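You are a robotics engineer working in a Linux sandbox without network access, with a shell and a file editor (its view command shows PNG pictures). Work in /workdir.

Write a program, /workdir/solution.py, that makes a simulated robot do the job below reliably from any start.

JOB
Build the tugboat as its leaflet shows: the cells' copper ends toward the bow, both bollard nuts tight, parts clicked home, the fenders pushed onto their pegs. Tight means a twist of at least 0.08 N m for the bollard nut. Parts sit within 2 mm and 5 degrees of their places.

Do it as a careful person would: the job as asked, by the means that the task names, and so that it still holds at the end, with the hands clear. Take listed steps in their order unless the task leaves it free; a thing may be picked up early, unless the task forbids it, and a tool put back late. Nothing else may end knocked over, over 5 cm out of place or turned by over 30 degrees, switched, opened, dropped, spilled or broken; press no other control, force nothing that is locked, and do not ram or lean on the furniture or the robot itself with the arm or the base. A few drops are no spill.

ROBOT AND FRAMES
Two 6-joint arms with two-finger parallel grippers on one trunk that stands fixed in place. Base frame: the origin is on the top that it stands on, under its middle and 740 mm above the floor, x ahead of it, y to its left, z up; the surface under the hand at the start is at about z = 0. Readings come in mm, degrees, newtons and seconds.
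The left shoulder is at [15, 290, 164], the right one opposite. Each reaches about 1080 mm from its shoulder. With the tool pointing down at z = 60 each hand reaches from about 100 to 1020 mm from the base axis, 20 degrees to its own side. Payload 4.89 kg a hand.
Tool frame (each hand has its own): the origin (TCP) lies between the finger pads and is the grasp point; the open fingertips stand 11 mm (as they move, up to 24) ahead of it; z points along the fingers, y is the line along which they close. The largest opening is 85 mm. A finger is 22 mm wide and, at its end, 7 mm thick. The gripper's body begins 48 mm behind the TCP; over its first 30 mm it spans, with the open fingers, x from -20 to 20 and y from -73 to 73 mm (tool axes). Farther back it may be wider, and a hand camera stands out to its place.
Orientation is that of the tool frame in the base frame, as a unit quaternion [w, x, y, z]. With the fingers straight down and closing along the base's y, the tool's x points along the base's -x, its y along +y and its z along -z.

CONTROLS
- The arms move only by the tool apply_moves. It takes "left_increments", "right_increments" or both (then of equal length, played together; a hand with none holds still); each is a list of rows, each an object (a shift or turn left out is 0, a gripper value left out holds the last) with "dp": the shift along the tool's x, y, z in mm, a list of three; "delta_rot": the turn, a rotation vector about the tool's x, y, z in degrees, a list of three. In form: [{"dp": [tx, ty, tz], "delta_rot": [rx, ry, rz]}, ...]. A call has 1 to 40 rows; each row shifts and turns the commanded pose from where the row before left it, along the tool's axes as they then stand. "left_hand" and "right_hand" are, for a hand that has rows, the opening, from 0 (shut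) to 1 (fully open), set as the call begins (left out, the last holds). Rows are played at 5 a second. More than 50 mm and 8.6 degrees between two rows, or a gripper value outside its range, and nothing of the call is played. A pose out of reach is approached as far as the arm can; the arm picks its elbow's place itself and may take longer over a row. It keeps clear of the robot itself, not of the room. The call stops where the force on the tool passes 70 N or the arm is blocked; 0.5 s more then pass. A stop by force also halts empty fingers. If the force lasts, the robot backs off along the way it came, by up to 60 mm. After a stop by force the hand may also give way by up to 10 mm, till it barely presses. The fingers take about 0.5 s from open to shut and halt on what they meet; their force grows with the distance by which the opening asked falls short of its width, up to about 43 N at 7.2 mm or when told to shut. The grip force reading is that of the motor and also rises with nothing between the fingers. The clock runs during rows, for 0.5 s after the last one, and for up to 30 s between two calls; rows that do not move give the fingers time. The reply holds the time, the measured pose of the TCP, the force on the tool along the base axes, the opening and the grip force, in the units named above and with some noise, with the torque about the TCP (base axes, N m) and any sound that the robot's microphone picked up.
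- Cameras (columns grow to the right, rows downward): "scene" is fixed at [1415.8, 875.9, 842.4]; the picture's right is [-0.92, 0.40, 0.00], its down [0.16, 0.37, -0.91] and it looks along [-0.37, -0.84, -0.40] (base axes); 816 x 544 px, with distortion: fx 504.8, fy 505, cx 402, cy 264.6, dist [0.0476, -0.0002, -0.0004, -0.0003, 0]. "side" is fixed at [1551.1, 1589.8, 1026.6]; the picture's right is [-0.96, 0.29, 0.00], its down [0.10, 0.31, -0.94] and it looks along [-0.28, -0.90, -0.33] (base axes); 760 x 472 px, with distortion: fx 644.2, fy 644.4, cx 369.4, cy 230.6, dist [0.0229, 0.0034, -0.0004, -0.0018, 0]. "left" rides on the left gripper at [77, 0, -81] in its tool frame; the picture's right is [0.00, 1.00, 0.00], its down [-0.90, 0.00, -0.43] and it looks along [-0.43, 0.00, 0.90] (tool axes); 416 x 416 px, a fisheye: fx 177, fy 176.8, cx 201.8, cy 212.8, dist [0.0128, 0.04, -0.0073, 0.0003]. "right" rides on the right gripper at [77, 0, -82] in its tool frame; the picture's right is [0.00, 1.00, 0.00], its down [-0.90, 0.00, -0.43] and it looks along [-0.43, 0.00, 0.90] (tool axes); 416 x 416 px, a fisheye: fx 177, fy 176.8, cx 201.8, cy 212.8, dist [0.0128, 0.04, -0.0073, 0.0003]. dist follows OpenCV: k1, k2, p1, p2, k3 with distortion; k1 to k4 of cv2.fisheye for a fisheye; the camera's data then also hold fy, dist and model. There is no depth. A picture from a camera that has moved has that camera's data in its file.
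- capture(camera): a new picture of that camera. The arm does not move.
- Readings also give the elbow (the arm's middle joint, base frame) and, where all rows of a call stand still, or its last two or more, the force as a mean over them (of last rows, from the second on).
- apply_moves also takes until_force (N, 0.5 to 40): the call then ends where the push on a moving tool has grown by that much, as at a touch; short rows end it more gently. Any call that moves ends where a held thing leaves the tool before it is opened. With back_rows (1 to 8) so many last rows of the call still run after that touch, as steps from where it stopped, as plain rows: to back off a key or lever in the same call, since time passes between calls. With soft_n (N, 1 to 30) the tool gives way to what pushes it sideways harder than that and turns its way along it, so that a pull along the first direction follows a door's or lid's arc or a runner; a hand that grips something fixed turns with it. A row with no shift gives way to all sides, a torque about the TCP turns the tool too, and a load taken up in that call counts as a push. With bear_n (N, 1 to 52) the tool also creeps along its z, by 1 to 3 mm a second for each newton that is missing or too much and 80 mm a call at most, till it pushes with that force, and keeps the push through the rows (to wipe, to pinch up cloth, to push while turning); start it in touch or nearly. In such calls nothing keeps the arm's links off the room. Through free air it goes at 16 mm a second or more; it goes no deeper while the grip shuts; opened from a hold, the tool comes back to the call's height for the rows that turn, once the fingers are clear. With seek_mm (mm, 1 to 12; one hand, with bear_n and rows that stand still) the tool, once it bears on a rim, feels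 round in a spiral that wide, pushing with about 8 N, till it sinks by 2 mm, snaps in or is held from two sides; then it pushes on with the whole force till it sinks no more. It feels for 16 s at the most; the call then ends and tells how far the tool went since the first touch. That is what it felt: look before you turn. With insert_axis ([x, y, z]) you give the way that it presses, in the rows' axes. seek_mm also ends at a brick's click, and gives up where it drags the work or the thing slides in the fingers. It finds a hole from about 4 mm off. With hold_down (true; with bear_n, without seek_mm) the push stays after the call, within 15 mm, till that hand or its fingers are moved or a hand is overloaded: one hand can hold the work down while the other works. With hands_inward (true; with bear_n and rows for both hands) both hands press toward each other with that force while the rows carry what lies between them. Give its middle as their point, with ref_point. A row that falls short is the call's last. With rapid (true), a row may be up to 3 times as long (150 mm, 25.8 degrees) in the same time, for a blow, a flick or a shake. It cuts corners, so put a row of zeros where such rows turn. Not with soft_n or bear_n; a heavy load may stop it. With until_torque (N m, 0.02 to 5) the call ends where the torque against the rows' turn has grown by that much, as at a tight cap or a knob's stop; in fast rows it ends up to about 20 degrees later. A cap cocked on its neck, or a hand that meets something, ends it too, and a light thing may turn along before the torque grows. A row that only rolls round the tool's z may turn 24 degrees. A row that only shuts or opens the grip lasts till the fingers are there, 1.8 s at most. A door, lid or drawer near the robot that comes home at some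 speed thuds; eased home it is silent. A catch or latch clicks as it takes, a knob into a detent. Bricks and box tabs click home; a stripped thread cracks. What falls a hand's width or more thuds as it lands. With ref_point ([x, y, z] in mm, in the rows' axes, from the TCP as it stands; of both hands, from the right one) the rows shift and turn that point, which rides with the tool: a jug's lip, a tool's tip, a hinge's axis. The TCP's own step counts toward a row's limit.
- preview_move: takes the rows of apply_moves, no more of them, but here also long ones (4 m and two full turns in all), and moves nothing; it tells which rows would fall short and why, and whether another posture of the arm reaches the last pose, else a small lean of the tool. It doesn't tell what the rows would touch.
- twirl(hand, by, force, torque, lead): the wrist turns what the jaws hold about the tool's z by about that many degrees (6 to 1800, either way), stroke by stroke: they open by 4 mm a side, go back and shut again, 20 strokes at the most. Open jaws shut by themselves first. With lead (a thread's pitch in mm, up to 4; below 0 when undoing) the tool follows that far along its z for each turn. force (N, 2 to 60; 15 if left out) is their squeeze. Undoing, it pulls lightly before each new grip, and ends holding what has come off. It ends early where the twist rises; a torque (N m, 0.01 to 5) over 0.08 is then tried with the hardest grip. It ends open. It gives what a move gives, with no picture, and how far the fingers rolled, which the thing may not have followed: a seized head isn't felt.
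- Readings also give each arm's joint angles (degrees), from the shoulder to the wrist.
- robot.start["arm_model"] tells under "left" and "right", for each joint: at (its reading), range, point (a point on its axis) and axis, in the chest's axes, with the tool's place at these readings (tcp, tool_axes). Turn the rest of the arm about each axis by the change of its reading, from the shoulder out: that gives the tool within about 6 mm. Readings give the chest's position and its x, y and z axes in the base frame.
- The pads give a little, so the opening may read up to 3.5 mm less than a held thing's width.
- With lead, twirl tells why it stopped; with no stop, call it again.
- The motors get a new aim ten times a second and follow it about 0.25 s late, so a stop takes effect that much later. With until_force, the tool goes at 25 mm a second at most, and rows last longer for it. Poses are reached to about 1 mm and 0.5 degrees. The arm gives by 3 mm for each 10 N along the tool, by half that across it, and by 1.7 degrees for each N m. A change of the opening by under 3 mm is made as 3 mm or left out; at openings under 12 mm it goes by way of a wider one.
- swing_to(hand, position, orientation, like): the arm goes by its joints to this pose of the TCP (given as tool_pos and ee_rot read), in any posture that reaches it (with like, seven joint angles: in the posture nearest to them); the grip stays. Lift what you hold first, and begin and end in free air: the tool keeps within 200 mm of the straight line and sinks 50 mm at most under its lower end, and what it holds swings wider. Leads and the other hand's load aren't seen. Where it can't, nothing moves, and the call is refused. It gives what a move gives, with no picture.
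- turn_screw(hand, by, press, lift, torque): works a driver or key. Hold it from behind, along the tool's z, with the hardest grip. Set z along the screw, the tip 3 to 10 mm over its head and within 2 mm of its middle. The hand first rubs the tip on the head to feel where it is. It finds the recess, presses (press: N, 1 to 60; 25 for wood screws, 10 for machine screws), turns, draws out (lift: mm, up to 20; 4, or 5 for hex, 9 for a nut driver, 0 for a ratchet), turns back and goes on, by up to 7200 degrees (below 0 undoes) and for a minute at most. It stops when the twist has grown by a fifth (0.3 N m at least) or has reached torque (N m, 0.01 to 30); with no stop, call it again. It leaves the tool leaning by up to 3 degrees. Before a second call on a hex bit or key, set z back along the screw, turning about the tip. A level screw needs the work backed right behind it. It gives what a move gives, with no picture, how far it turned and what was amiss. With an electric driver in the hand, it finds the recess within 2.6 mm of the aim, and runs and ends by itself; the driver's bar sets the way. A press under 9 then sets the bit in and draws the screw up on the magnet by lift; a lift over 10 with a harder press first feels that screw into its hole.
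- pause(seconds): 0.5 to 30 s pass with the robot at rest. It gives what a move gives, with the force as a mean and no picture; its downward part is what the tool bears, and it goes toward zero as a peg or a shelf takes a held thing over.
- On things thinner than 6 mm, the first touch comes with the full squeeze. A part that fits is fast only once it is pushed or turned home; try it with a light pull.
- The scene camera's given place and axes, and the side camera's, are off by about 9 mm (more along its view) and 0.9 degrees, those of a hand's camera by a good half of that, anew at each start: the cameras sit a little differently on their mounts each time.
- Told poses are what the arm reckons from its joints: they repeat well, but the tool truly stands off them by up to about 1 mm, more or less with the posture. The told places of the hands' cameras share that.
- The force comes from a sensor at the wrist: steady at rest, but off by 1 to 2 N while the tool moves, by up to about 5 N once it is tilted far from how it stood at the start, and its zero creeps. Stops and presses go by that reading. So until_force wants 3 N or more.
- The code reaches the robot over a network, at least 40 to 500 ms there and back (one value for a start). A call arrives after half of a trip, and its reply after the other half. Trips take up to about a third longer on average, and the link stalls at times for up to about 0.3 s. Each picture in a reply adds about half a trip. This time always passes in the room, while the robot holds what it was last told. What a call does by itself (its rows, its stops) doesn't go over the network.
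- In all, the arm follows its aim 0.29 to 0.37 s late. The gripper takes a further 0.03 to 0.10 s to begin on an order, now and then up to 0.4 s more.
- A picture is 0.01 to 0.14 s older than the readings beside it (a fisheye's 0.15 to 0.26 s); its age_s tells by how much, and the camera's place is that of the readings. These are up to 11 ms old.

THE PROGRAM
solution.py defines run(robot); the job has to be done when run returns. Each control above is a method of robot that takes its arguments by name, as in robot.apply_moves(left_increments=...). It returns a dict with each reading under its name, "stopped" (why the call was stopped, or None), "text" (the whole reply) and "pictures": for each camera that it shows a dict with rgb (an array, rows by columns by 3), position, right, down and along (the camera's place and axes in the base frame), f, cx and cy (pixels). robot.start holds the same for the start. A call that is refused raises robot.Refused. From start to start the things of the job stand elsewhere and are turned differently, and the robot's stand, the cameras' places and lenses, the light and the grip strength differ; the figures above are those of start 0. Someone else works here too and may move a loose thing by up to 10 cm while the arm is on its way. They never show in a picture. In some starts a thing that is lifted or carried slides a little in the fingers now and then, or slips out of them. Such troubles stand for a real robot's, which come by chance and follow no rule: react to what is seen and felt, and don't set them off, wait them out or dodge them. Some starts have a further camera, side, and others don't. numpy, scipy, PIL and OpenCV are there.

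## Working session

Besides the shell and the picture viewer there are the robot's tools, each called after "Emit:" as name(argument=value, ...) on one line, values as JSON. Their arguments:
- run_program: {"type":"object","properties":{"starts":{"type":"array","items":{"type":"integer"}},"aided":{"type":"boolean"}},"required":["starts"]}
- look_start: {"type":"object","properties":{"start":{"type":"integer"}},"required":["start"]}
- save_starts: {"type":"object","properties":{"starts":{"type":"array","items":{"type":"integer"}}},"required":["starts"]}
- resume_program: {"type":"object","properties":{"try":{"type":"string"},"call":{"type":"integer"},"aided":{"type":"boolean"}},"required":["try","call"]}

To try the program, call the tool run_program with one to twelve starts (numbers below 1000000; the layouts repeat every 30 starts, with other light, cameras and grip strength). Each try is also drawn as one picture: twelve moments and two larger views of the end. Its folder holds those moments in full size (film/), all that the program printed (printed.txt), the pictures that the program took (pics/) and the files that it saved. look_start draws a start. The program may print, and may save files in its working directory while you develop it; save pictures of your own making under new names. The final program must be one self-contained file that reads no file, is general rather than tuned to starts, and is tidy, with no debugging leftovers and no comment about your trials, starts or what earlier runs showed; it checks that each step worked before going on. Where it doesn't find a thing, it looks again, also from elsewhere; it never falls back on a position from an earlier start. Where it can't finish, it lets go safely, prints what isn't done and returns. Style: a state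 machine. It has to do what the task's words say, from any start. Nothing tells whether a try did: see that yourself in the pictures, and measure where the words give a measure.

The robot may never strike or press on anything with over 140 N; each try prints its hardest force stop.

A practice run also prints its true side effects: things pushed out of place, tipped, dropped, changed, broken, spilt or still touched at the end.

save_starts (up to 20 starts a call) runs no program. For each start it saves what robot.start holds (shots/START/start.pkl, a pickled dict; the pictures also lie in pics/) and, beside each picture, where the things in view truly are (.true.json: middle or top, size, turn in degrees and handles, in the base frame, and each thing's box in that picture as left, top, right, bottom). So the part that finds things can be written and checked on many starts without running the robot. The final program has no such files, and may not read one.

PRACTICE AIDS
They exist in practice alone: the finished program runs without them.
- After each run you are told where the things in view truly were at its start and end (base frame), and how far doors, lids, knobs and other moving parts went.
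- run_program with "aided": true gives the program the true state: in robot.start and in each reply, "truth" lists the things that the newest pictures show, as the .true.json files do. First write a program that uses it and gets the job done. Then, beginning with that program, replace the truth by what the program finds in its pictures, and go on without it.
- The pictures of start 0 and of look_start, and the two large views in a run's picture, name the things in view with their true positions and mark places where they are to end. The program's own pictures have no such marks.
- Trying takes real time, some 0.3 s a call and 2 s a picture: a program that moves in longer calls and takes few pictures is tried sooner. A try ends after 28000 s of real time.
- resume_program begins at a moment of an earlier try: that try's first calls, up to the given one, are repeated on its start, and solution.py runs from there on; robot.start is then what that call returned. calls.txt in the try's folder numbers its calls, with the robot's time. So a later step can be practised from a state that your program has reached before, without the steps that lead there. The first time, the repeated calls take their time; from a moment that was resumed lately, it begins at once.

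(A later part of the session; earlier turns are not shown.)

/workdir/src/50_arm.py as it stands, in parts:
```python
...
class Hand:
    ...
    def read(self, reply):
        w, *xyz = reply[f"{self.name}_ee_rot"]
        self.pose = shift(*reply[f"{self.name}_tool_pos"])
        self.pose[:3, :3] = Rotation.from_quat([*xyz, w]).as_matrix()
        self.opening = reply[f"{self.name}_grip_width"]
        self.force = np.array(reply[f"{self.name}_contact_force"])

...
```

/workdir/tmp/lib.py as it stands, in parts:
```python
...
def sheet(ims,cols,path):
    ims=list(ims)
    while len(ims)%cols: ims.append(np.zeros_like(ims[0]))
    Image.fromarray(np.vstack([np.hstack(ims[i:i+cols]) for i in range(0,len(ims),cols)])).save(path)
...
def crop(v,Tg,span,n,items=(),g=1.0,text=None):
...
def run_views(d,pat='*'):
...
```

```bash
cd /workdir; sed -n 100,230p runs/027_start70/trace.txt | grep -vE "^    (ease|feel6|grip|bear)" | cut -c1-175 | head -75
```

```text
== 4 cabin call 330 t727
  examine>pick v94 cpu6 cabin [420.3 204.5  29. ] up [0.0, 0.0, 1.0] dtrue [-0.3  0.5  0. ] tilt 0
  pick>route v97 cpu0 l tilt 0 yaw -90 load [-0.2  0.   9. ] ry [180.   0.  -0.]
  DROP cabin at [460.8  -0.7 138.2] boat frame [ 12.5  -0.4 128.9]
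  align TROUBLE Slipped('let go for a test') t765 v98
  recover>hunt v98 cpu0 
  hunt>examine v98 cpu19 cabin [355.   62.5  29.1] up [-0.01, -0.03, 1.0] dtrue [-4.  -0.5 -0.1] tilt 160
  examine>pick v102 cpu7 cabin [354.   60.5  38.1] up [0.02, 0.34, 0.94] dtrue [-3.   1.5 -9.1] tilt 160
  pick>route v105 cpu2 l tilt 20 yaw 82 load [-0.5  0.  17.5] ry [  0. 180.   0.]
  align>insert v106 cpu1 l tilt 0 yaw 90 load [-0.5  0.  17.5] slip 0.06/0.09 [-1.   0.   1.6] [-0.   0.3  0. ] boat [460.2 -12.8] 90.1 dtrue [0.3 0.6 9.8]
    feel4.0 l err [-0.4 -0.5  5.5] F[ 0.1  0.3 -0.3] w56.0 row 5 (left hand): TOUCH 
  insert>check v108 cpu0 
  check>judge v108 cpu1 off [-0.   0.1 12.8] 0.12 free [ 0.3  2.1 15.1] ang 2 0.28 boat [461.9 -14.9] 89.9 true [1.9 1.9 8.7]
    feel4.0 l at [461.7  -2.5 117.7] F[0.1 0.9 1.5] w0.0 row 6 (left hand): TOUCH 
  press>check v110 cpu0 
  check>judge v110 cpu1 off [-0.1 -0.5  4.9] 0.12 free [ 0.2  2.  15.4] ang 2 0.28 boat [462.4 -15.3] 89.8 true [1.3 2.5 8.7]
    feel4.0 l at [462.3  -3.2 118. ] F[0.3 0.4 1.4] w0.0 row 6 (left hand): TOUCH 
  press>check v112 cpu0 
  check>judge v112 cpu1 off [-0.  -0.1  4.9] 0.10 free [ 1.5  1.8 13.4] ang 3 0.26 boat [463.1 -16.1] 89.8 true [2.1 2.1 8.7]
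  pick>examine v114 cpu0 
  examine>pick v115 cpu6 cabin [461.5   0.9  90.6] up [-0.14, -0.04, 0.99] dtrue [-0.5 -2.9 -6.6] tilt 176
  pick>examine v118 cpu0 
  examine>pick v119 cpu6 cabin [462.3   0.2  90.2] up [-0.14, -0.06, 0.99] dtrue [-1.3 -2.2 -6.2] tilt 176
  pick>lay_down v122 cpu0 l tilt 9 yaw 88 load [0.2 0.  9.3] ry [  -0. -180.   -0.]
    feel3.5 l at [418.8 143.7  47.1] F[0.3 0.5 1.2] w56.0 row 5 (left hand): TOUCH 
  lay_down>examine v123 cpu1 
  examine>pick v123 cpu6 cabin [415.9 141.9  36. ] up [-0.11, -0.03, 0.99] dtrue [ 1.1  0.1 -8. ] tilt 176
  pick>examine v126 cpu0 
  examine>pick v127 cpu6 cabin [416.1 142.   36.1] up [-0.12, -0.02, 0.99] dtrue [ 0.9  0.  -8.1] tilt 176
  pick>route v130 cpu0 l tilt 7 yaw 29 load [-0.5  0.   9.1] ry [180.   0.   1.]
  align>insert v131 cpu1 l tilt 0 yaw -90 load [-0.5  0.   9.1] slip 0.12/-0.01 [-1.3  0.  -0.7] [ 0.  -1.9  0. ] boat [463.4 -16.1] 89.8 dtrue [-0.4 -0.8  8.8]
    feel4.0 l err [ 0.2 -0.4 15.1] F[0.7 0.9 2.4] w56.0 row 2 (left hand): TOUCH 
  insert TROUBLE Trouble('the cabin does not go in') t1083 v133
  recover>lay_down v133 cpu0 
    feel3.5 l at [418.3 143.9  43. ] F[0.7 0.8 1.3] w56.0 row 6 (left hand): TOUCH 
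  lay_down>examine v133 cpu1 
  examine>pick v133 cpu5 cabin [417.6 144.2  29. ] up [-0.0, -0.0, 1.0] dtrue [ 0.4 -1.2 -1. ] tilt 176
  pick>route v136 cpu0 l tilt 0 yaw 0 load [0.7 0.  9.5] ry [180.   0.   0.]
  align>insert v137 cpu1 l tilt 0 yaw -90 load [0.7 0.  9.5] slip 0.18/-0.09 [-0.6  0.  -6.8] [-0.  -5.6 -0. ] boat [465.3 -18.7] 90.0 dtrue [-0.7 -0.7  2. ]
    feel4.0 l err [ 0.  -0.5  9.8] F[0.5 0.9 1.3] w56.0 row 4 (left hand): TOUCH 
  insert TROUBLE Trouble('the cabin does not go in') t1186 v139
  recover>lay_down v139 cpu0 
    feel3.5 l at [431.2 192.2  37.7] F[0.6 0.5 0.7] w56.0 row 6 (left hand): TOUCH 
  lay_down>examine v139 cpu1 
  examine>pick v139 cpu7 cabin [431.  192.2  29. ] up [-0.0, -0.0, 1.0] dtrue [-1.  -1.2 -1. ] tilt 176
  pick>route v142 cpu0 l tilt 0 yaw -150 load [-0.3  0.   9.4] ry [  0. 180.   0.]
  align>insert v143 cpu2 l tilt 0 yaw 90 load [-0.3  0.   9.4] slip 0.20/0.03 [ 0.  -0.  -6.1] [ 0.  -2.5  0. ] boat [465.4 -17.6] 89.6 dtrue [-0.3  0.3  1.3]
    feel4.0 l err [-0.6 -0.1 10. ] F[0.6 0.8 1.5] w56.0 row 3 (left hand): TOUCH 
  insert TROUBLE Trouble('the cabin does not go in') t1286 v145
  recover>lay_down v145 cpu0 
    feel3.5 l at [430.1 191.8  36.6] F[0.4 0.8 0.9] w56.0  
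  lay_down>examine v145 cpu1 
  examine>pick v145 cpu6 cabin [429.7 192.7  29. ] up [0.0, -0.0, 1.0] dtrue [ 1.3 -0.7 -1. ] tilt 176
  pick>examine v148 cpu0 
  examine>pick v149 cpu6 cabin [430.  191.7  29. ] up [-0.0, -0.0, 1.0] dtrue [ 1.   0.3 -1. ] tilt 176
  pick>route v152 cpu0 l tilt 0 yaw -178 load [0.3 0.  9.4] ry [  -0. -180.   -0.]
  align>insert v153 cpu1 l tilt 0 yaw 90 load [0.3 0.  9.4] slip 0.21/-0.07 [ 0.1  0.  -6.5] [0.  5.3 0. ] boat [466.4 -17.7] 89.4 dtrue [2.3 0.7 1.4]
    feel4.0 l err [ 0.  -0.6  9.5] F[-0.3  0.6  0.9] w56.0 row 4 (left hand): TOUCH 
  insert TROUBLE Trouble('the cabin does not go in') t1422 v155
  recover>lay_down v155 cpu0 
    feel3.5 l at [ 568.9 -126.4   37.4] F[0.2 0.3 0.2] w56.0  
  lay_down>examine v155 cpu0 
  examine>pick v155 cpu6 cabin [ 568.6 -126.2   29. ] up [0.0, -0.0, 1.0] dtrue [-0.6 -1.8 -1. ] tilt 176
  pick>route v158 cpu0 l tilt 0 yaw -90 load [-0.3  0.   9.1] ry [180.   0.  -0.]
  align>insert v159 cpu1 l tilt 0 yaw -90 load [-0.3  0.   9.1] slip 0.08/-0.11 [-0.4 -0.  -4.2] [-0.  -7.7  0. ] boat [467.7 -20.3] 89.3 dtrue [-2.9 -0.6  1.7]
    feel4.0 l err [-0.8  0.  10. ] F[0.1 0.8 1.7] w56.0 row 3 (left hand): TOUCH 
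  insert TROUBLE Trouble('the cabin does not go in') t1513 v161
  recover>lay_down v161 cpu0 
    feel3.5 l at [ 569.3 -126.    37.5] F[0.1 0.2 2.3] w56.0  
  lay_down>examine v161 cpu0 
  GAVEUP cabin
```

```bash
cd /workdir; cat src/20_kit.py | sed -n 1,217p
```

```text
# ---------------------------------------------------------------------------------------------
# The shapes of the hand and the kit. The boat's x points to the bow, its y to port.
# ---------------------------------------------------------------------------------------------

WIDEST = 85.0
MAT_TOP = 9.0
MAT_HALF = np.array([155.0, 320.0])
DECK_LINE = np.array([
    (-120, 3), (-118.5, 10), (-115.5, 19.7), (-110.5, 29), (-103.5, 36.4), (-94.5, 41.5),
    (-83.5, 45.4), (-69.5, 47.4), (-50, 48), (30, 47.6), (50.5, 44.6), (65.5, 40.5), (80.5, 33.8),
    (95.5, 24.3), (107.5, 13.9), (114, 6.5), (116.5, 1.5)])
FLOOR, RIM, DECK_TOP = 6.0, 42.0, 46.0
STUDS = (94.0, -102.0)
PEGS, PEG_LEVEL, PEG_END = (15.0, -45.0), 27.0, 62.0


def tip_lead(opening):
    """How far the fingertips stand ahead of the TCP at an opening."""
    return np.sqrt(57.5 ** 2 - (opening / 2 - 5.7) ** 2) - 33


@functools.lru_cache(maxsize=None)
def gripper(opening, margin=0.0):
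    """The hand in the tool's frame, at a whole number of mm of opening."""
    tip, pad, m = tip_lead(opening), opening / 2, margin
    finger = [(pad - m, tip + m), (pad + 7.5 + m, tip + m), (pad + 11.5 + m, tip - 10),
              (pad + 12 + m, tip - 38), (pad - m, tip - 38)]
    links = [(pad + 1 - m, tip - 38), (pad + 13 + m, tip - 36), (pad + 33 + m, tip - 45),
             (70, -94), (7, -94), (7, -76)]
    solids = [box(BLACK, both(21 + m), both(38 + m), (-104, -48 + m)),
              rod(BLACK, 39 + m, (-205, -96)),
              box(BLACK, (-55, -28), both(19), (-122, -80))]
    for side in (1, -1):
        solids += [prism(BLACK, np.array(finger) * (side, 1), *both(11 + m), axis=0),
                   prism(BLACK, np.array(links) * (side, 1), *both(20 + m), axis=0)]
    if not margin:
        camera = [(36, -128), (36, -116), (62, -92), (86, -81), (102, -107), (76, -120)]
        solids.append(prism(BLACK, camera, -16, 16, axis=1))
    return Shape(solids, 4.0)


def deck_outline(stern=0.0, bow=0.0, side=0.0):
    """The boat's outline, drawn in by so much at its stern, bow and sides."""
    x, y = np.vstack([DECK_LINE, DECK_LINE[::-1] * (1, -1)]).T
    return np.column_stack([x * (1 - np.where(x < 0, stern, bow) / 120), y * (1 - side / 48)])


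def wall(paint, loops, shown):
    """A closed wall through loops of (outline, level); the first so many loops show as edges."""
    loops = [np.insert(outline, 2, level, axis=1) for outline, level in loops]
    pieces = [[loop[[k - 1, k]] for loop in loops] for k in range(len(loops[0]))]
    return [Solid(paint, np.vstack(piece), piece[:shown]) for piece in pieces]


def hull_solids(decked):
    outer, inner, floor = deck_outline(), deck_outline(4, 6, 4), deck_outline(10.6, 10.6, 8.1)
    solids = [rod(STEEL, 2.5, (RIM, 58), (x, 0)) for x in STUDS]
    solids += [rod(BLUE, 5, span, (x, PEG_LEVEL), axis=1)
               for x in PEGS for span in ((44, PEG_END), (-PEG_END, -44))]
    if decked:
        corners = [np.insert(outer, 2, RIM, axis=1), np.insert(floor, 2, 0, axis=1)]
        return solids + [Solid(BLUE, np.vstack(corners))]
    solids += wall(BLUE, [(outer, RIM), (inner, RIM), (floor, FLOOR + 0.1),
                          ((outer + 2 * floor) / 3, FLOOR)], 3)
    solids += [Solid(BLUE, prism(BLUE, floor, 0, FLOOR).corners)]
    solids += [rod(BLUE, 5, (FLOOR, RIM), (x, 0)) for x in STUDS]
    for x in (34, 66):
        rings = [circle((x, 0), radius, 12) for radius in (10.6, 13.1)]
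        solids += wall(BLUE, [(ring, level) for level in (13, FLOOR) for ring in rings], 2)
    solids += [box(BLUE, x, y, (FLOOR, 16.5)) for x, y in (
        ((-83.3, -81), both(13)), ((-55.3, -53), both(13)),
        ((-83.3, -53), (10.7, 13)), ((-83.3, -53), (-13, -10.7)))]
    solids += [box(BLACK, x, both(26), (FLOOR, top))
               for x, top in (((-46.6, -43.9), 22.8), ((-43.9, 7.6), 12.2), ((7.6, 10.7), 22.8))]
    return solids + [box(ANY, (x - 2.4, x + 2.4), (y - 1.5, y + 1.5), (12.2, 18.8))
                     for x in (-37, 1) for y in (-24, -6, 6, 24)]


def mat_shape():
    """The mat, seen from the middle of its top, with the rests that are fixed on it."""
    solids = [box(MAT, *map(both, MAT_HALF), (-MAT_TOP, 0)),
              box(GREY, (-122, -48), (-276, -176), (0, 4)),
              box(GREY, (5, 75), (-268, -232), (0, 4)),
              rod(GREY, 14, (0, 4), (65, 268)), rod(GREY, 8, (4, 13.5), (65, 268)),
              rod(ANY, 3.5, (4, 13.6), (65, 268)),
              box(GREY, (84, 96), both(51), (0, 3))]
    solids += [box(GREY, x, (-276, -176), (4, 10)) for x in ((-122, -115.5), (-102.5, -67.5), (-54.5, -48))]
    solids += [Solid(GREY, box(GREY, (-122, -48), y, (4, 10)).corners)
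               for y in ((-276, -270.5), (-241.5, -210.5), (-181.5, -176))]
    solids += [box(GREY, (x - 1.3, x + 1.3), (-268, -232), (4, 6.5)) for x in (9, 26, 54, 71)]
    solids += [box(GREY, (60, 120), (y - 4, y + 4), (0, 10)) for y in (-55, 55)]
    return Shape(solids, 5.0)


def octagon(a, b, cut):
    quarter = np.array([(a, b - cut), (a - cut, b)])
    half = np.vstack([quarter, quarter[::-1] * (-1, 1)])
    return np.vstack([half, -half])


@dataclass(eq=False)
class Kind:
    """A sort of part.

    Its z is up on the boat; a round one is the same all round that axis. `downs` are the directions
    of its frame that may point down where it lies. A grip is a point between the fingers, the axis
    along which they close and the width there. `twins` are the turns that leave it the same.
    """
    name: str
    shape: Shape
    downs: list
    grips: list = ()
    round: bool = False
    twins: tuple = ()

    @property
    def sure(self):
        """The least share of the best possible rating that shows such a part. Bare steel shows poorly."""
        return 0.18 if STEEL in self.shape.paints else 0.33


UPRIGHT, UPENDED = (0, 0, -1), (0, 0, 1)
OVER, ABOUT = turn(EX, 180), turn(EZ, 180)

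HULL = Kind("hull", Shape(hull_solids(False), 3.0), [UPRIGHT])
BENCHTOP = Kind("bench", Shape([
    Solid(BENCH, box(BENCH, (-700, 0), both(600), (-2, 0)).corners, [np.array([(0, -600, 0), (0, 600, 0)])]),
    Solid(WOOD, box(WOOD, (0, 200), both(600), (-2, -0.5)).corners)], 12.0), [UPRIGHT])
WORKMAT = Kind("mat", mat_shape(), [UPRIGHT])
LEAFLET = Kind("leaflet", Shape([prism(WHITE, [(0, 8), (-150.5, 265), (-153.5, 263), (-3, 6)], -210, 210, axis=1)],
                                10.0), [UPRIGHT])
SLUG = Kind("slug", Shape([rod(STEEL, 10, both(11))]), [UPRIGHT, (1, 0, 0)],
            [(0 * EZ, EY, 20), (6 * EZ, EY, 20), (0 * EZ, EZ, 22)], True, (OVER,))
CELL = Kind("cell", Shape([rod(GREEN, 7, (-25, 11)), rod(COPPER, 7, (11, 24)), rod(ANY, 2.5, (24, 25))]),
            [(1, 0, 0)], [(0 * EZ, EY, 14), (0 * EZ, EZ, 50)], True)
MOTOR = Kind("motor", Shape([
    rod(RED, 3.1, (-18, -10), axis=0), rod(ANY, 1, (-10, -6), axis=0),
    prism(STEEL, octagon(10, 8, 2), -6, 13.6, axis=0),
    prism(CREAM, octagon(9.5, 7.5, 1), 13.6, 18, axis=0)], 2.0),
    [UPRIGHT, (0, 1, 0), (1, 0, 0)],
    [((4, 0, 4), EY, 20), ((4, 0, 0), EY, 20), ((0, 0, 0), EX, 36), ((4, 0, 0), EZ, 16)], twins=(OVER,))
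DECK = Kind("deck", Shape([
    prism(TAN, deck_outline(), 0, 4, smooth=True), box(TAN, (-26, 50), both(24), (4, 14)),
    box(TAN, (-64, -52), both(8), (4, 8))] + [rod(ANY, 3, (-0.1, 4.1), (x, 0)) for x in STUDS], 3.5),
    [UPRIGHT], [((-2, 0, 12), EY, 48)])
NUT = Kind("nut", Shape([cone(BLACK, (9.05, 8), (7, 8.3)), rod(BLACK, 9.05, (-3.8, 7)), rod(BLACK, 6.6, (-8.4, -3.8)),
                         rod(ANY, 2.5, (-8.5, -4))], 2.0),
           [UPRIGHT, UPENDED, (1, 0, -0.05)], [(3 * EZ, EY, 19), (-EZ, EY, 19), (0 * EZ, EZ, 17)], True)
WINCH = Kind("winch", Shape([
    box(GREEN, both(10), both(15), (-12.5, -4)), rod(TAN, 6.4, both(12), (0, 4), axis=1),
    box(GREEN, both(8.7), (12, 15), (-4, 12.5)), box(GREEN, both(8.7), (-15, -12), (-4, 12.5)),
    box(ANY, both(6.5), both(8.5), (-12.6, -12))], 2.0),
    [UPRIGHT, (1, 0, 0.07), UPENDED, (0, 1, 0)], [(0 * EZ, EY, 30), (-7 * EZ, EX, 20)], twins=(ABOUT,))
CABIN = Kind("cabin", Shape([
    box(WHITE, both(42), both(28), (-20, 10)), box(WHITE, (4, 34), both(17), (10, 15)),
    rod(WHITE, 7.5, (10, 20), (-25, 0))]
    + [rod(BLACK, 5, both(28.2), (x, -1.5), axis=1) for x in (-24, 0, 24)], 3.0),
    [UPRIGHT, (0, 1, 0), (0, -1, 0)], [(0 * EZ, EY, 56)])
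STACK = Kind("smokestack", Shape([rod(YELLOW, 13, (-22, 16)), rod(YELLOW, 7.6, (16, 22)), rod(ANY, 8, (-22.1, -20))]),
             [UPRIGHT, (1, 0, 0)], [(0 * EZ, EY, 26), (8 * EZ, EY, 26), (0 * EZ, EZ, 44)], True)
WHEELHOUSE = Kind("wheelhouse", Shape([
    box(WHITE, both(19), both(21), (-17, 13)), box(WHITE, both(10), both(10), (13, 17)),
    box(BLACK, (-4, 14), both(21.2), (-1.5, 10.5))]
    + [box(BLACK, (18, 19.2), (y - 4.8, y + 4.8), (-1.5, 10.5)) for y in (-12, 0, 12)]),
    [UPRIGHT, (0, 1, 0), (0, -1, 0), (1, 0, 0), (-1, 0, 0)], [(2 * EZ, EY, 42), (2 * EZ, EX, 38)])
RING = Kind("stack ring", Shape([rod(BLACK, 13.3, both(5.5)), rod(ANY, 8, both(5.6))], 2.0),
            [UPRIGHT, (1, 0, 0)], [(2 * EZ, EY, 27), (0 * EZ, EZ, 11)], True, (OVER,))
ROOF = Kind("roof", Shape([box(RED, both(23.8), both(23.8), (0, 9)), rod(RED, 6.1, (9, 17)),
                           rod(ANY, 3.3, (9, 17.1))]),
            [UPRIGHT, (0.45, 0, 1)], [(7 * EZ, EY, 48)], twins=tuple(turn(EZ, 90 * k) for k in (1, 2, 3)))
MAST = Kind("mast", Shape([rod(WHITE, 3, (-33, -7)), rod(YELLOW, 7, both(7)), rod(WHITE, 2, (7, 22.8))], 2.0),
            [(1, 0, -0.15), (1, 0, 0)], [(0 * EZ, EY, 14), (-5 * EZ, EZ, 56)], True)
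FENDER = Kind("fender", Shape([rod(BLACK, 13.9, both(3.5)), rod(ANY, 5.4, both(5.5))]
                             + [cone(BLACK, (13.9, 11), (3.5 * side, 5.4 * side)) for side in (1, -1)], 2.0),
              [(1, 0, 0), UPRIGHT], [(0 * EZ, EY, 28), (0 * EZ, EZ, 11)], True, (OVER,))
ALIKE = ((DECK,), (CABIN,), (ROOF,), (STACK,), (WHEELHOUSE,), (CELL, WINCH), (MAST,),
         (FENDER, RING, NUT, MOTOR, SLUG))
RACK = [shift(x, y, 18) @ turn(EY, 90) for x in (-109, -61) for y in (-256, -196)]


@dataclass(eq=False)
class Seat:
    """A place on the boat: how deep the part goes in, how far the tool may lean, which way it goes."""
    name: str
    kind: Kind
    pose: np.ndarray
    entry: float
    lean: float = 10.0
    way: np.ndarray = field(default_factory=lambda: -EZ)


SEATS = [
    Seat("forward slug", SLUG, shift(66, 0, 17), 7),
    Seat("aft slug", SLUG, shift(34, 0, 17), 7),
    Seat("port cell", CELL, shift(-18.5, 15, 19) @ turn(EY, 90), 11),
    Seat("starboard cell", CELL, shift(-18.5, -15, 19) @ turn(EY, 90), 11),
    Seat("motor", MOTOR, shift(-74, 0, 19.7), 5),
    Seat("deck", DECK, shift(0, 0, RIM), 16),
    *(Seat(f"{end} nut", NUT, shift(x, 0, 54.5), 11, 3) for end, x in zip(("bow", "stern"), STUDS)),
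    Seat("winch", WINCH, shift(-58, 0, 58.5), 4),
    Seat("cabin", CABIN, shift(12, 0, 66), 10),
    Seat("smokestack", STACK, shift(-13, 0, 98), 10),
    Seat("wheelhouse", WHEELHOUSE, shift(31, 0, 93), 5),
    Seat("stack ring", RING, shift(-13, 0, 119.5), 6),
    Seat("roof", ROOF, shift(31, 0, 106), 4),
    Seat("mast", MAST, shift(31, 0, 148.5), 8, 55),
    *(Seat(f"{end} {side} fender", FENDER, shift(x, sign * 53.5, PEG_LEVEL) @ turn(EX, 90), 14, 30, -sign * EY)
      for side, sign in (("starboard", -1), ("port", 1)) for end, x in zip(("forward", "aft"), PEGS))]


def boat_with(seats):
    """The boat with these seats filled."""
    decked = any(seat.kind is DECK for seat in seats)
    shown = [seat for seat in seats if not (decked and seat.kind in (SLUG, CELL, MOTOR))]
    parts = [solid.moved(seat.pose) for seat in shown for solid in seat.kind.shape.solids]
    return Kind("boat", Shape(hull_solids(decked) + parts, 3.0), [UPRIGHT])
```

```bash
cd /workdir; cat src/40_find.py
```

```text
# ---------------------------------------------------------------------------------------------
# Finding things
# ---------------------------------------------------------------------------------------------

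GRID, SPOTS = 3.0, 24
SURE = 0.3


@dataclass(eq=False)
class Thing:
    kind: Kind
    pose: np.ndarray

    @property
    def placed(self):
        return self.kind.shape, self.pose

    @property
    def middle(self):
        return carry(self.pose, self.kind.shape.middle)

    def overlaps(self, other):
        return any(a.kind.shape.distance(carry(inverse(a.pose), b.middle[None]))[0] < 2
                   for a, b in ((self, other), (other, self)))


def ground(points, others):
    """The level and the paint of whatever is uppermost at each point's place on the bench."""
    eye = np.append(points[:, :2].mean(0), 2e4)
    rays = unit(points * (1, 1, 0) - eye)
    depths, paints = sight(eye, rays, others)
    return np.maximum(eye[2] + depths * rays[:, 2], 0), paints


def mismatch(kind, a, b):
    """The angle between two poses of a part, leaving out the turns that don't change it."""
    twins = [a] + [a @ twin for twin in kind.twins]
    if kind.round:
        return min(angle(twin[:3, 2], b[:3, 2]) for twin in twins)
    return min(np.linalg.norm(spin(inverse(twin) @ b)) for twin in twins)


def guises(kind, pose):
    """All the poses that are the same to a part. Those of a round one begin with its y level."""
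    twins = [pose] + [pose @ twin for twin in kind.twins]
    if not kind.round:
        return twins
    return [twin @ turn(EZ, heading(-twin[2, :2]) + roll) for twin in twins for roll in range(0, 360, 15)]


def end_for_end(kind, pose):
    """A pose turned half round about the part's middle, in which it may look much the same."""
    middle = kind.shape.middle
    return pose @ shift(*middle) @ (OVER if kind.round else ABOUT) @ shift(*-middle)


def resting(kind, down, yaw):
    """The pose of a part that lies on a level surface with its middle over the origin."""
    axis = np.cross(down, -EZ)
    tip = turn(unit(axis) if axis.any() else EX, angle(np.array(down, float), -EZ))
    pose = turn(EZ, yaw) @ tip @ shift(*-kind.shape.middle)
    return shift(z=-carry(pose, kind.shape.corners)[:, 2].min()) @ pose


@functools.lru_cache(maxsize=None)
def restings(kind):
    poses = []
    for down, yaw in itertools.product(kind.downs, range(0, 360, 30)):
        pose = resting(kind, down, yaw)
        if all(mismatch(kind, pose, other) > 12 for other in poses):
            poses.append(pose)
    return poses


def unrest(kind, others):
    """A cost for steps from a pose that leave a part afloat, sunk in or leaning for no reason."""
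    def cost(pose, steps):
        points = carry(pose, kind.shape.cloud[::1 + len(kind.shape.cloud) // 250])
        levels, _ = ground(points, others)
        turns = np.radians(steps[:, 3:])
        rise = steps[:, 2:3] + turns @ np.cross(points - carry(pose, kind.shape.middle), EZ).T
        gap = (points[:, 2] - levels + rise).min(1) / 3
        downs = unit(np.cross(turns, EZ) - EZ) @ pose[:3, :3]
        if kind.round:
            downs = np.column_stack([np.hypot(downs[:, 0], downs[:, 1]), 0 * gap, downs[:, 2]])
        known = unit(np.array(kind.downs, float))
        known = np.vstack([known, *(carry(twin, known) for twin in kind.twins)])
        lean = np.linalg.norm(downs[:, None] - known, axis=2).min(1) / (0.6 if np.ptp(levels) > 3 else 0.12)
        return 0.15 * gap ** 2 / (1 + gap ** 2) + 0.12 * lean ** 2 / (1 + lean ** 2)
    return cost


def nearest(views, point, count):
    """The views that show a point, the closest first."""
    showing = [view for view in views if view.shows(point[None])[0]]
    return sorted(showing, key=lambda view: np.linalg.norm(view.eye - point))[:count]


def by_leaflet(points, others, margin=0.0):
    """Which points are over or under the leaflet, whose print is easily taken for a part."""
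    near = np.zeros(len(points), bool)
    for x, y, _ in (carry(inverse(pose), points).T for shape, pose in others if shape is LEAFLET.shape):
        near |= (x < margin) & (abs(y) < 210 + margin)
    return near


class Patch:
    """A stretch of the bench, and the pixels at which some views show it."""

    def __init__(self, views, middle, half, others, ceiling=22.0):
        ticks = [np.arange(m - h, m + h + 1, GRID) for m, h in zip(middle, half)]
        self.size = tuple(map(len, ticks))
        self.points = np.array(list(itertools.product(*ticks, [0.0])))
        self.points[:, 2], paints = ground(self.points, others)
        self.open = (self.points[:, 2] < ceiling) & (paints != WOOD) & ~by_leaflet(self.points, others, 8)
        self.views, self.samples = views, []
        over = self.points + 9 * EZ
        for view in views:
            seen = np.flatnonzero(view.sees(over, others) & self.open)
            weight = (200 / np.linalg.norm(over[seen] - view.eye, axis=1)) ** 4
            self.samples.append((seen, weight, view.cells(view.pixels(over[seen]))))

    def spots(self, kind, others, count=SPOTS):
        """The likeliest places for a kind of part: where its colours show, or edges on what should be bare."""
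        areas = np.bincount(kind.shape.skin[:, 7].astype(int), kind.shape.skin[:, 6])[:ANY]
        paints = np.flatnonzero(areas > 0.1 * areas.sum())[:, None]
        sums = np.tile([-0.05, 0.05, 0, 0.05], (len(self.points), 1))
        for view, (seen, weight, cells) in zip(self.views, self.samples):
            odds, bare = view.odds(paints, cells, others).max(0).clip(-1), weight * view.bare(others)[cells]
            sums[seen] += np.column_stack([weight * odds, weight, bare * view.ridges[:, cells].max(0) / 255, bare])
        sums[:, 0] /= sums[:, 1]
        sums = cv2.GaussianBlur(sums.reshape(*self.size, 4), (0, 0), 0.33 * kind.shape.radius / GRID).reshape(-1, 4)
        merit = sums[:, 0] + 2.5 * sums[:, 2] / sums[:, 3]
        spots = []
        while len(spots) < count and merit.max() > -0.5:
            spots.append(self.points[merit.argmax()])
            merit[np.linalg.norm((self.points - spots[-1])[:, :2], axis=1) < max(kind.shape.radius, 18)] = -9
        return spots


def rate(kind, pose, views, others):
    """What the pictures say for a part that lies so, and that as a share of the most they could."""
    total, most = scores(kind.shape, pose, views, others=others)
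    middle = carry(pose, kind.shape.middle[None])
    buried = any(shape.distance(carry(inverse(place), middle))[0] < 0 for shape, place in others)
    total = total[0] - most * (unrest(kind, others)(pose, np.zeros((1, 6)))[0] + buried + by_leaflet(middle, others)[0])
    return total, total / (most + 20)


def polish(kind, pose, views, others, rough=1.0):
    spread = rough * np.array([2.5, 2.5, 2.5, 8, 8, 8]) * np.repeat([1, min(1, 25 / kind.shape.radius)], 3)
    return climb(kind.shape, pose, views, spread, others, cost=unrest(kind, others))


def guesses(kind, spot, views, others, kept):
    """Unlike poses in which a part may lie at a spot, each drawn onto the pictures."""
    reach = 6 + 0.3 * min(kind.shape.radius, 50)
    ticks = np.linspace(-reach, reach, 9)
    steps = np.array(list(itertools.product(ticks, ticks, (0,), (0,), (0,), (-10, 0, 10))))
    around = spot + np.insert(circle((0, 0), 0.6 * kind.shape.radius, 8), 2, 0, axis=1)
    levels = np.unique(np.round(np.quantile(ground(around, others)[0], (0.15, 0.85)) / 4.5) * 4.5)
    trials = []
    for rest, level in itertools.product(restings(kind), levels):
        pose = shift(*spot[:2], level) @ rest
        total, _ = scores(kind.shape, pose, views[:3], steps, others)
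        trials.append((total.max(), nudge(pose, steps[total.argmax()], carry(pose, kind.shape.middle))))
    picked = []
    for _, pose in sorted(trials, key=lambda trial: -trial[0]):
        if len(picked) < kept and all(mismatch(kind, pose, other) > 25 for other in picked):
            picked.append(pose)
    return [polish(kind, pose, views, others) for pose in picked]


def identify(kind, spot, views, others, expected):
    """The pose in which a part best explains the pictures of a spot, with its rating."""
    poses = guesses(kind, spot, views, others, 4)
    poses += [polish(kind, thing.pose, views, others) for thing in expected if thing.kind is kind]
    pose = max(poses, key=lambda pose: rate(kind, pose, views, others)[0])
    pose = polish(kind, pose, views, others, 0.6)
    return *rate(kind, pose, views, others), pose


def recognise(kinds, spot, views, others, *expected):
    """For each of some kinds, the thing that explains the pictures of a spot, and its share against its rivals."""
    finds = [(identify(kind, spot, views, others, expected), kind) for kind in kinds]
    top = max(1, *(total for (total, _, _), _ in finds))
    return [(share * max(total / top, 0) ** 2, Thing(kind, pose)) for (total, share, pose), kind in finds]


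def scrutinise(thing, views, others):
    """How a thing lies, from close views: its edges have to fit and its faces to be evenly coloured."""
    kind = thing.kind
    poses = [polish(kind, pose, views, others, 0.6) for pose in guesses(kind, thing.middle * (1, 1, 0), views, others, 14)]
    poses.append(thing.pose)
    best = max(poses, key=lambda pose: rate(kind, pose, views, others)[0])
    poses.append(polish(kind, end_for_end(kind, best), views, others, 0.6))
    totals = np.array([rate(kind, pose, views, others)[0] for pose in poses])
    blotches = np.array([blotchiness(kind.shape, pose, views, thing.middle, 1.4 * kind.shape.radius, others)
                         for pose in poses])
    return poses[np.argmax(totals / totals.max() - 5 * blotches / len(views))]


def search(wanted, patch, others):
    """The likeliest things on a patch, up to the wanted number of each kind."""
    finds, tried = [], []

    def best(least):
        things = []
        for share, thing in sorted(finds, key=lambda find: -find[0]):
            room = sum(other.kind is thing.kind for other in things) < wanted[thing.kind]
            if share > least and room and not any(thing.overlaps(other) for other in things):
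                things.append(thing)
        return things

    total = sum(wanted.values())
    ranked = itertools.zip_longest(*(patch.spots(kind, others) for kind in wanted))
    for spot in (spot for rank in ranked for spot in rank if spot is not None):
        views = nearest(patch.views, spot, 4)
        if len(best(1.8 * SURE)) < total and len(views) > 1 and all(np.linalg.norm(spot - s) > 12 for s in tried):
            tried.append(spot)
            finds += recognise(wanted, spot, views, others)
    return best(0.3 * SURE)


def take_stock(wanted, patch, mat, others):
    """Search the rack, then group by group, so that each find explains its part of the pictures."""
    racked = []
    for slot in RACK:
        views = nearest(patch.views, (mat @ slot)[:3, 3], 4)
        pose = climb(FENDER.shape, mat @ slot, views, (1, 1, 1, 3, 3, 3), others)
        racked.append((rate(FENDER, pose, views, others)[1], pose))
    racked = sorted(racked, key=lambda find: -find[0])[:wanted[FENDER]]
    things = [Thing(FENDER, pose) for share, pose in racked if share > SURE]
    wanted = wanted - Counter({FENDER: len(things)})
    for group in ALIKE:
        known = others + [thing.placed for thing in things]
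        things += search({kind: wanted[kind] for kind in group if wanted[kind]}, patch, known)
    return things


def level_out(thing, views, others):
    """The exact pose of a thing. One that lies nearly flat on level ground lies quite flat."""
    kind, pose = thing.kind, fit(thing.kind.shape, thing.pose, views, (1, 1, 1, 3, 3, 3), others)
    points = carry(pose, kind.shape.corners)
    levels, _ = ground(points, others)
    for guise, down in itertools.product(guises(kind, pose), unit(np.array(kind.downs, float))):
        below = guise[:3, :3] @ down
        if angle(below, -EZ) < 4.5 and np.ptp(levels) < 1 and abs(points[:, 2].min() - levels[0]) < 2.5:
            pose = nudge(guise, np.r_[0, 0, 0, np.degrees(np.cross(below, -EZ))], thing.middle)
            pose = raised(pose, levels[0] - carry(pose, kind.shape.corners)[:, 2].min())
            return fit(kind.shape, pose, views, (1, 1, 0.1, 0.1, 0.1, 3), others)
    return pose


def balance(views, mat):
    """Learn a camera's colour cast from the green of the mat."""
    points = carry(mat, [(x, y, 0) for x in range(-140, 141, 10) for y in range(-300, 301, 10)])
    colours = np.concatenate([sample(view.smooth, view.pixels(points[view.shows(points)])) for view in views])
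    tints = colours / (colours.mean(1, keepdims=True) + 1)
    tint = np.median(tints, axis=0)
    tint = np.median(tints[np.linalg.norm(tints - tint, axis=1) < 0.1], axis=0)
    views[0].camera.cast = tint / tint.mean() / MAT_TINT
    for view in views:
        vars(view).pop("colours", None)


def find_boat(kind, patch, others):
    """The pose of the boat, which stands level on the mat somewhere on a patch, or None."""
    steps = np.array(list(itertools.product(range(-40, 41, 10), range(-40, 41, 10), (0,), (0,), (0,), (-10, 0, 10))))
    shape, trials, views = kind.shape, [], patch.views
    for spot, yaw in itertools.product(patch.spots(kind, others, 3), range(0, 360, 30)):
        pose = shift(*spot[:2], MAT_TOP) @ turn(EZ, yaw)
        total, _ = scores(shape, pose, views, steps, others)
        trials.append((total.max(), nudge(pose, steps[total.argmax()], carry(pose, shape.middle))))
    finds = []
    for _, pose in sorted(trials, key=lambda trial: -trial[0])[:4]:
        for reach in (15, 6):
            pose = climb(shape, pose, views, reach * np.array([1, 1, 0, 0, 0, 0.4]), others)
        total, most = scores(shape, pose, views, others=others)
        finds.append((total[0], total[0] > 0.42 * most, pose))
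    _, sure, pose = max(finds, key=lambda find: find[0], default=(0, False, None))
    return pose if sure else None


def find_fixtures(hull, views):
    """The poses of the bench's front edge, the mat and the leaflet, sought round the hull."""
    others = [(HULL.shape, hull)]
    x, y = hull[:2, 3]
    for kind, pose, spread in ((WORKMAT, shift(x + 62, y, MAT_TOP), (20, 20, 0, 0, 0, 2)),
                               (BENCHTOP, shift(x + 260, y), (40, 0, 0, 0, 0, 2)),
                               (LEAFLET, shift(x - 135, y / 2), (20, 50, 0, 0, 0, 4))):
        for rough in (1, 1, 0.4):
            pose = climb(kind.shape, pose, views, rough * np.array(spread), others)
        others.append((kind.shape, pose))
    return others
```

```bash
cd /workdir; echo 61; awk '/== .* roof/{p=1} p' runs/027_start61/trace.txt | grep -vE "^    (ease|feel6|bear)" | cut -c1-165 | head -32; echo 60;  awk '/== .* motor/{p=1} p' runs/027_start60/trace.txt | grep -vE "^    (ease|feel6|bear)" | cut -c1-165 | head -42
```

```text
61
== 8 roof call 496 t1082
  examine>pick v135 cpu3 roof [461.7 202.4  17.5] up [0.02, -0.0, 1.0]
    grip 0 -> w48.1 at [462.4 203.1  33.3] F[ 0.5 -0.7  2.2]
  pick>route v138 cpu1 l tilt 1 yaw 2 load [-0.   0.  15.8] ry [180.   0.  -0.]
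  DROP roof at [461.5 133.6  76.3] boat frame [240.5   0.2  67.4]
  align TROUBLE Slipped('let go for a test') t1126 v139
  recover>hunt v139 cpu0 
  hunt>examine v139 cpu1 roof [461.1 201.   17.6] up [0.0, -0.01, 1.0]
  examine>pick v143 cpu3 roof [461.2 200.7  17.6] up [-0.02, 0.0, 1.0]
    grip 0 -> w48.1 at [461.7 201.3  33.4] F[0.6 0.  0.3]
  pick>route v146 cpu1 r tilt 1 yaw 1 load [ 0.3  0.  15.8] ry [180.   0.  -1.]
  DROP roof at [461.3 -53.2 168.5] boat frame [ 53.7  -0.1 159.6]
  align TROUBLE Slipped('let go for a test') t1182 v147
  recover>hunt v147 cpu0 
  hunt>examine v147 cpu1 roof [455.8 101.8  20.5] up [-0.05, 0.04, 1.0]
  examine>pick v151 cpu3 roof [457.   99.2  25.3] up [-0.01, 0.02, 1.0]
    grip 0 -> w48.1 at [456.7 100.2  34.7] F[-0.1  0.1 -0.4]
  pick>route v154 cpu0 l tilt 2 yaw 131 load [0.6 0.  9.4] ry [  -0. -180.   -0.]
  align>insert v155 cpu2 l tilt 0 yaw 90 load [ 0.6 -0.   9.4] slip 0.09/0.75 [-1.3  0.  -0.7] [-0.   6.2  0. ] boat [ 461.8 -106.5] 89.6
    feel4.0 l err [-0.6 -0.7 11.8] F[-0.2 -0.7  2.5] w48.1 row 2 (left hand): TOUCH 
  insert TROUBLE Trouble('the roof does not go in') t1278 v157
  recover>lay_down v157 cpu0 
    feel3.5 l at [551.8   1.7  33.5] F[ 0.5 -1.1  0.8] w48.1 row 6 (left hand): TOUCH 
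  lay_down>examine v157 cpu2 
  examine>pick v157 cpu2 roof [551.6   2.2  25.4] up [-0.01, 0.01, 1.0]
    grip 0 -> w48.1 at [551.2   1.9  34.2] F[0.2 0.8 0.8]
  pick>route v160 cpu0 r tilt 1 yaw 180 load [0.3 0.  8.8] ry [  0. 180.   0.]
  align>insert v161 cpu2 r tilt 0 yaw 89 load [0.3 0.  8.8] slip 0.08/0.76 [-1.2  0.   0.8] [-0.   2.6  0. ] boat [ 461.9 -108.5] 89.5
    feel4.0 r err [-0.7 -0.4 10.5] F[0.3 0.5 0. ] w47.5 row 2 (right hand): TOUCH 
  insert TROUBLE Trouble('the roof does not go in') t1370 v163
  recover>lay_down v163 cpu0 
    feel3.5 r at [545.6   7.3  32.4] F[0.3 0.2 0.7] w47.5  
60
== 4 motor call 518 t1081
  examine>pick v139 cpu6 motor [ 650.2 -425.6   17. ] up [-0.01, -0.03, 1.0] dtrue [-0.2  0.6  0. ] tilt 0
    grip 0 -> w20.0 at [ 649.6 -421.8   41.4] F[1.  0.6 1.3]
  pick>route v142 cpu1 r tilt 2 yaw 90 load [ 3.7  0.  24.5] ry [  0. 180.   0.]
  DROP motor at [ 541.7 -293.1  101.9] boat frame [-176.2  -98.4   93. ]
  align TROUBLE Slipped('let go for a test') t1124 v143
  recover>hunt v143 cpu0 
  hunt>choose v143 cpu22 motor [ 650.2 -425.8   17. ] up [-0.01, -0.03, 1.0] dtrue [-12.2 -46.2  -7. ] tilt 90
== 4 motor call 546 t1136
  survey>choose v147 cpu69 
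== 4 motor call 583 t1200
  examine>pick v165 cpu5 motor [ 637.6 -472.5   10. ] up [0.0, -1.0, -0.0] dtrue [0.4 0.5 0. ] tilt 90
  pick>examine v168 cpu1 
  examine>pick v169 cpu4 motor [ 637.9 -472.4   10. ] up [0.0, -1.0, -0.0] dtrue [ 0.1  0.4 -0. ] tilt 90
    grip 0 -> w36.1 at [ 647.9 -481.    25.4] F[ 0.7 -1.  -0.8]
  pick>route v172 cpu1 r tilt 53 yaw -40 load [-4.3  0.  19.8] ry [-106. -106.   36.]
  DROP motor at [ 607.9 -383.    65.8] boat frame [-261.2 -171.    56.9]
  lay_down TROUBLE Slipped('let go for a test') t1294 v173
  recover>hunt v173 cpu0 
  hunt>examine v173 cpu19 motor [ 644.4 -422.7   16.5] up [0.0, -0.02, 1.0] dtrue [-0.4 -0.3  0.5] tilt 180
  examine>pick v177 cpu5 motor [ 644.1 -423.5   16.1] up [-0.0, 0.01, 1.0] dtrue [-0.1  0.5  0.9] tilt 180
    grip 0 -> w20.0 at [ 647.8 -420.6   40.5] F[0.7 0.3 1.3]
  pick>route v180 cpu1 r tilt 0 yaw -141 load [-4.3  0.  24.4] ry [180.   0.   0.]
  DROP motor at [ 451.  -183.9   86.8] boat frame [-73.9  -0.1  77.9]
  align TROUBLE Slipped('let go for a test') t1361 v181
  recover>hunt v181 cpu0 
  hunt>choose v181 cpu23 motor [ 644.3 -423.2   16.1] up [-0.0, 0.01, 1.0] dtrue [-171.3  218.2   23.9] tilt 127
== 4 motor call 648 t1372
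  survey>choose v185 cpu68 
== 4 motor call 685 t1439
  survey>choose v203 cpu85 
== 4 motor call 722 t1510
  survey>choose v221 cpu78 
== 4 motor call 759 t1582
  survey>choose v239 cpu64 
== 4 motor call 796 t1657
    feel4.0 r at [ 224.  -242.5  136.1] F[ 1.3 -0.9 -0.8] w0.0  
    feel25 r at [ 226.7 -205.2  136.6] F[ 0.9 -1.7 -0.4] w0.0  
  make_room>choose v257 cpu1 leaflet [304.2  10.3] -3.3
== 4 motor call 806 t1711
  examine>hunt v259 cpu1 stack ring [ 629.2 -171.8   36.4] up [-0.97, -0.24, 0.0]
  hunt>choose v261 cpu17 stack ring [ 629.2 -171.8   36.4] up [-0.97, -0.24, 0.0]
```

```bash
cd /workdir; export OMP_NUM_THREADS=1 OPENBLAS_NUM_THREADS=1; cat tmp/show.py; cat tmp/lib.py; timeout 100 python tmp/show.py runs/027_start61 90 roof 151 152 153 157 158 159
```

```text
# usage: show.py run span kindname idx...   crops about the nearest truth of that kind (or the believed part), with and without overlay
exec(open('tmp/lib.py').read())
KN={k.name:k for k in [k for g in ALIKE for k in g]+[WORKMAT,BENCHTOP,LEAFLET]}
d,span,kn=sys.argv[1],float(sys.argv[2]),sys.argv[3];ims=[]
for i in sys.argv[4:]:
    v=run_views(d,f'{int(i):03d}*')[0];st=v.state;items=[];reorder(st)
    aim=carry(v.tool,(20,0,50))
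    c=[Thing(KN[k],p) for k,p in st['loose'] if kn in k]
    if st['load']: c=[Thing(KN[st['load'][0]],v.tool@st['load'][1])]
    if 'check' in v.name: s=SEATS[st['done']];c=[Thing(s.kind,st['boat']@s.pose)]
    t=min(c,key=lambda t:np.linalg.norm(t.middle-aim))
    tr=[x for x in v.truth or [] if kn in x['name']]
    x=min(tr,key=lambda x:np.linalg.norm(x['centre']-t.middle)) if tr else {}
    print(v.name,{k:x[k] for k in x if k in('centre','yaw','tilt','size')})
    n=int(os.environ.get('N',170));g=float(os.environ.get('G',0.7))
    ims.append(np.vstack([crop(v,t.middle,span,n,[t.placed] if j else [],g,text=None if j else v.name) for j in range(int(os.environ.get('R',1)))]))
sheet(ims,min(len(ims),int(os.environ.get('C',8))),'tmp/a.png')
import sys,pickle,glob,os,time
SRC=sorted(glob.glob('/workdir/src/*.py'))
exec(compile(''.join(open(f).read() for f in SRC),'solution','exec'))
from PIL import Image
np.set_printoptions(suppress=True,precision=2,linewidth=160)
def sheet(ims,cols,path):
    ims=list(ims)
    while len(ims)%cols: ims.append(np.zeros_like(ims[0]))
    Image.fromarray(np.vstack([np.hstack(ims[i:i+cols]) for i in range(0,len(ims),cols)])).save(path)
def load(pat,cam):
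    V=[]
    for f in sorted(glob.glob(pat)):
        p=pickle.load(open(f,'rb'));T=shift(*p['tool'][0]);T[:3,:3]=p['tool'][1]
        v=View(p,cam,T,p['width']);v.name=f;v.truth=p.get('truth');V.append(v)
    return V
def crop(v,Tg,span,n,items=(),g=1.0,text=None):
    Tg=np.array(Tg,float);a=unit(Tg-v.eye);r=v.pose[:3,0]-a*(a@v.pose[:3,0])
    r=unit(r);d=np.cross(a,r);s=span/n
    jj,ii=np.meshgrid(np.arange(n)-n/2,np.arange(n)-n/2)
    uv=v.pixels(Tg+jj[...,None]*r*s+ii[...,None]*d*s).astype(np.float32)
    im=cv2.remap(v.rgb,uv,None,cv2.INTER_CUBIC);im=(255*(im/255)**g).astype(np.uint8).copy()
    for sh,T in items:
        o=Outline(sh,T,v);W=o.points-v.eye
        W=W*((np.linalg.norm(Tg-v.eye))/(W@a))[:,None]+v.eye-Tg
        for (x,y),c in zip(np.column_stack([W@r,W@d])/s+n/2,o.contrast):
            if abs(x)<3000 and abs(y)<3000: cv2.circle(im,(int(x*8),int(y*8)),7,(255,0,255) if c else (0,255,255),-1,cv2.LINE_AA,3)
    if text: cv2.putText(im,text,(2,12),0,0.42,(255,255,0),1,cv2.LINE_AA)
    return im
def overlay(v,items,k=2):
    im=cv2.resize(v.rgb,None,fx=k,fy=k,interpolation=cv2.INTER_CUBIC)
    for sh,T in items:
        o=Outline(sh,T,v)
        for (x,y),c in zip((o.uv+.5)*k-.5,o.contrast): cv2.circle(im,(int(x*8),int(y*8)),5,(255,0,255) if c else (0,255,255),-1,cv2.LINE_AA,3)
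    return im
def named(truth,n): return [t for t in truth if n in t['name']]
def run_views(d,pat='*'):
    fs=sorted(glob.glob(f'runs/{d}/v*.pkl'));cam={}
    for h in 'lr':
        g=[f for f in fs if os.path.basename(f)[5]==h]
        if g: st=pickle.load(open(g[-1],'rb'))['state'];cam[h]=Camera(st['mount'],st['cast'])
    V=[]
    for f in sorted(glob.glob(f'runs/{d}/v{pat}.pkl')):
        v=load(f,cam[os.path.basename(f)[5]])[0];v.state=pickle.load(open(f,'rb'))['state'];v.name=os.path.basename(f)[:-4];V.append(v)
    return V
KN={k.name:k for k in [k for g in ALIKE for k in g]+[WORKMAT,BENCHTOP,LEAFLET]}
class R: start=pickle.load(open('/workdir/shots/0/start.pkl','rb'))
def reorder(st):
    if 'order' in st: SEATS.sort(key=lambda s:st['order'].index(s.name))
def builder(st):
    if isinstance(st,str): st=pickle.load(open(st,'rb'))
    reorder(st);p=Builder(R);p.todo=SEATS[st['done']:];p.boat=Thing(boat_with(SEATS[:st['done']]),st['boat']);p.fixtures={KN[k]:Thing(KN[k],x) for k,x in st['fix'].items()};p.loose=[Thing(KN[k],x) for k,x in st['loose']];p.fitted=st.get('fitted');return p
def which(p,h,T):
    po=h.posture(T)
    if po is None: return 'no posture'
    b=po[1];g=from_board(carry(inverse(p.fixtures[LEAFLET].pose),b[:,:3]))-b[:,3];k=g.argmin()
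    return f'roll {po[0]:.0f} gap {g[k]:.0f} ball {k} {b[k].round()} armgap {p.arm_gap(h,T,0.1):.0f}'Traceback (most recent call last):
  File "/workdir/tmp/show.py", line 6, in <module>
    v=run_views(d,f'{int(i):03d}*')[0];st=v.state;items=[];reorder(st)
      ~~~~~~~~~~~~~~~~~~~~~~~~~~~~~^^^
IndexError: list index out of range
```

```bash
cd /workdir; export OMP_NUM_THREADS=1 OPENBLAS_NUM_THREADS=1; R=2 timeout 100 python tmp/show.py 027_start61 90 roof 158 159 160 
```

```text
v158_l_examine {}
v159_l_examine {}
v160_r_pick {}
```

View /workdir/tmp/a.png

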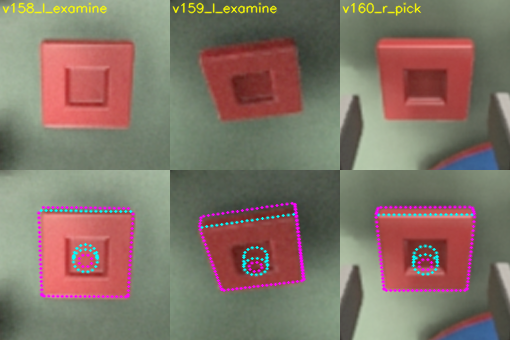

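```bash
cd /workdir; export OMP_NUM_THREADS=1 OPENBLAS_NUM_THREADS=1; awk '/== .* aft slug/{p=1} p' runs/027_start66/trace.txt | grep -vE "^    (ease|feel6|bear)" | cut -c1-165 | head -30; cat > tmp/t13.py <<'E'
# crops about a world point: t13.py RUN SPAN x,y,z idx...
exec(open('tmp/lib.py').read())
d,span,p=sys.argv[1],float(sys.argv[2]),np.array(eval(sys.argv[3]),float)
ims=[crop(run_views(d,f'{int(i):03d}*')[0],p,span,int(os.environ.get('N',200)),[],0.7,text=i) for i in sys.argv[4:]]
sheet(ims,min(len(ims),int(os.environ.get('C',4))),'tmp/a.png')
E
timeout 100 python tmp/t13.py 027_start60 110 473,-206,39 181 182 183 184
```

```text
== 1 aft slug call 180 t334
  survey>choose v62 cpu92 
== 1 aft slug call 218 t377
  examine>pick v80 cpu2 slug [460.6 219.1   3.7] up [-0.97, -0.24, -0.11] dtrue [  -1.6 -263.1   22.3] tilt 0
  pick>clear_part v82 cpu28 
  clear_part TROUBLE Trouble('no way to take the slug') t414 v82
  recover>choose v82 cpu0 
== 1 aft slug call 223 t447
  examine>hunt v82 cpu2 stack ring [451.9 218.9   5.8] up [0.07, -0.1, 0.99]
  hunt>examine v85 cpu8 slug [374.7 200.9   9.3] up [-0.98, -0.18, -0.11] dtrue [  84.3 -244.9   16.7] tilt 0
  examine>choose v89 cpu4 nut [361.8 196.7   4.6] up [-0.99, -0.05, -0.14] dtrue [133.2  60.3   4.4] tilt 180
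== 1 aft slug call 244 t485
  survey>choose v92 cpu78 
== 1 aft slug call 279 t524
  examine>examine v109 cpu2 slug [460.7 213.1  52.9] up [-1.0, -0.02, 0.03] dtrue [  -1.7 -257.1  -26.9] tilt 0
  examine>hunt v111 cpu3 stack ring [479.5 214.8  52. ] up [-0.98, -0.2, 0.02]
  hunt>examine v114 cpu8 slug [450.9 221.7   0.6] up [-0.98, 0.16, 0.12] dtrue [   8.1 -265.7   25.4] tilt 0
  examine>hunt v118 cpu3 stack ring [449.8 221.4   8.3] up [-0.07, -0.02, 1.0]
  hunt>examine v121 cpu8 slug [449.9 221.6   8.9] up [-0.97, -0.18, -0.18] dtrue [   9.1 -265.6   17.1] tilt 0
  examine>choose v125 cpu3 stack ring [448.2 220.4   6.5] up [0.04, -0.04, 1.0]
== 1 aft slug call 322 t633
    feel4.0 r at [ 284.1 -341.3  136.1] F[-0.1  0.6 -0.3] w0.0  
    feel25 r at [ 277.2 -226.6  136.9] F[-0.3 -0.7 -0.4] w0.0  
  make_room>choose v128 cpu1 leaflet [317.4  -3.2] 4.8
== 1 aft slug call 332 t662
  survey>choose v130 cpu76 
== 1 aft slug call 369 t697
  examine>hunt v148 cpu2 stack ring [371.2 199.2  24.1] up [-1.0, -0.06, 0.0]
  hunt>examine v150 cpu9 slug [460.  221.5   4.5] up [-0.98, 0.01, -0.18] dtrue [  -1.  -265.5   21.5] tilt 0
  examine>hunt v154 cpu2 stack ring [449.6 219.3   5.9] up [-0.03, -0.08, 1.0]
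```

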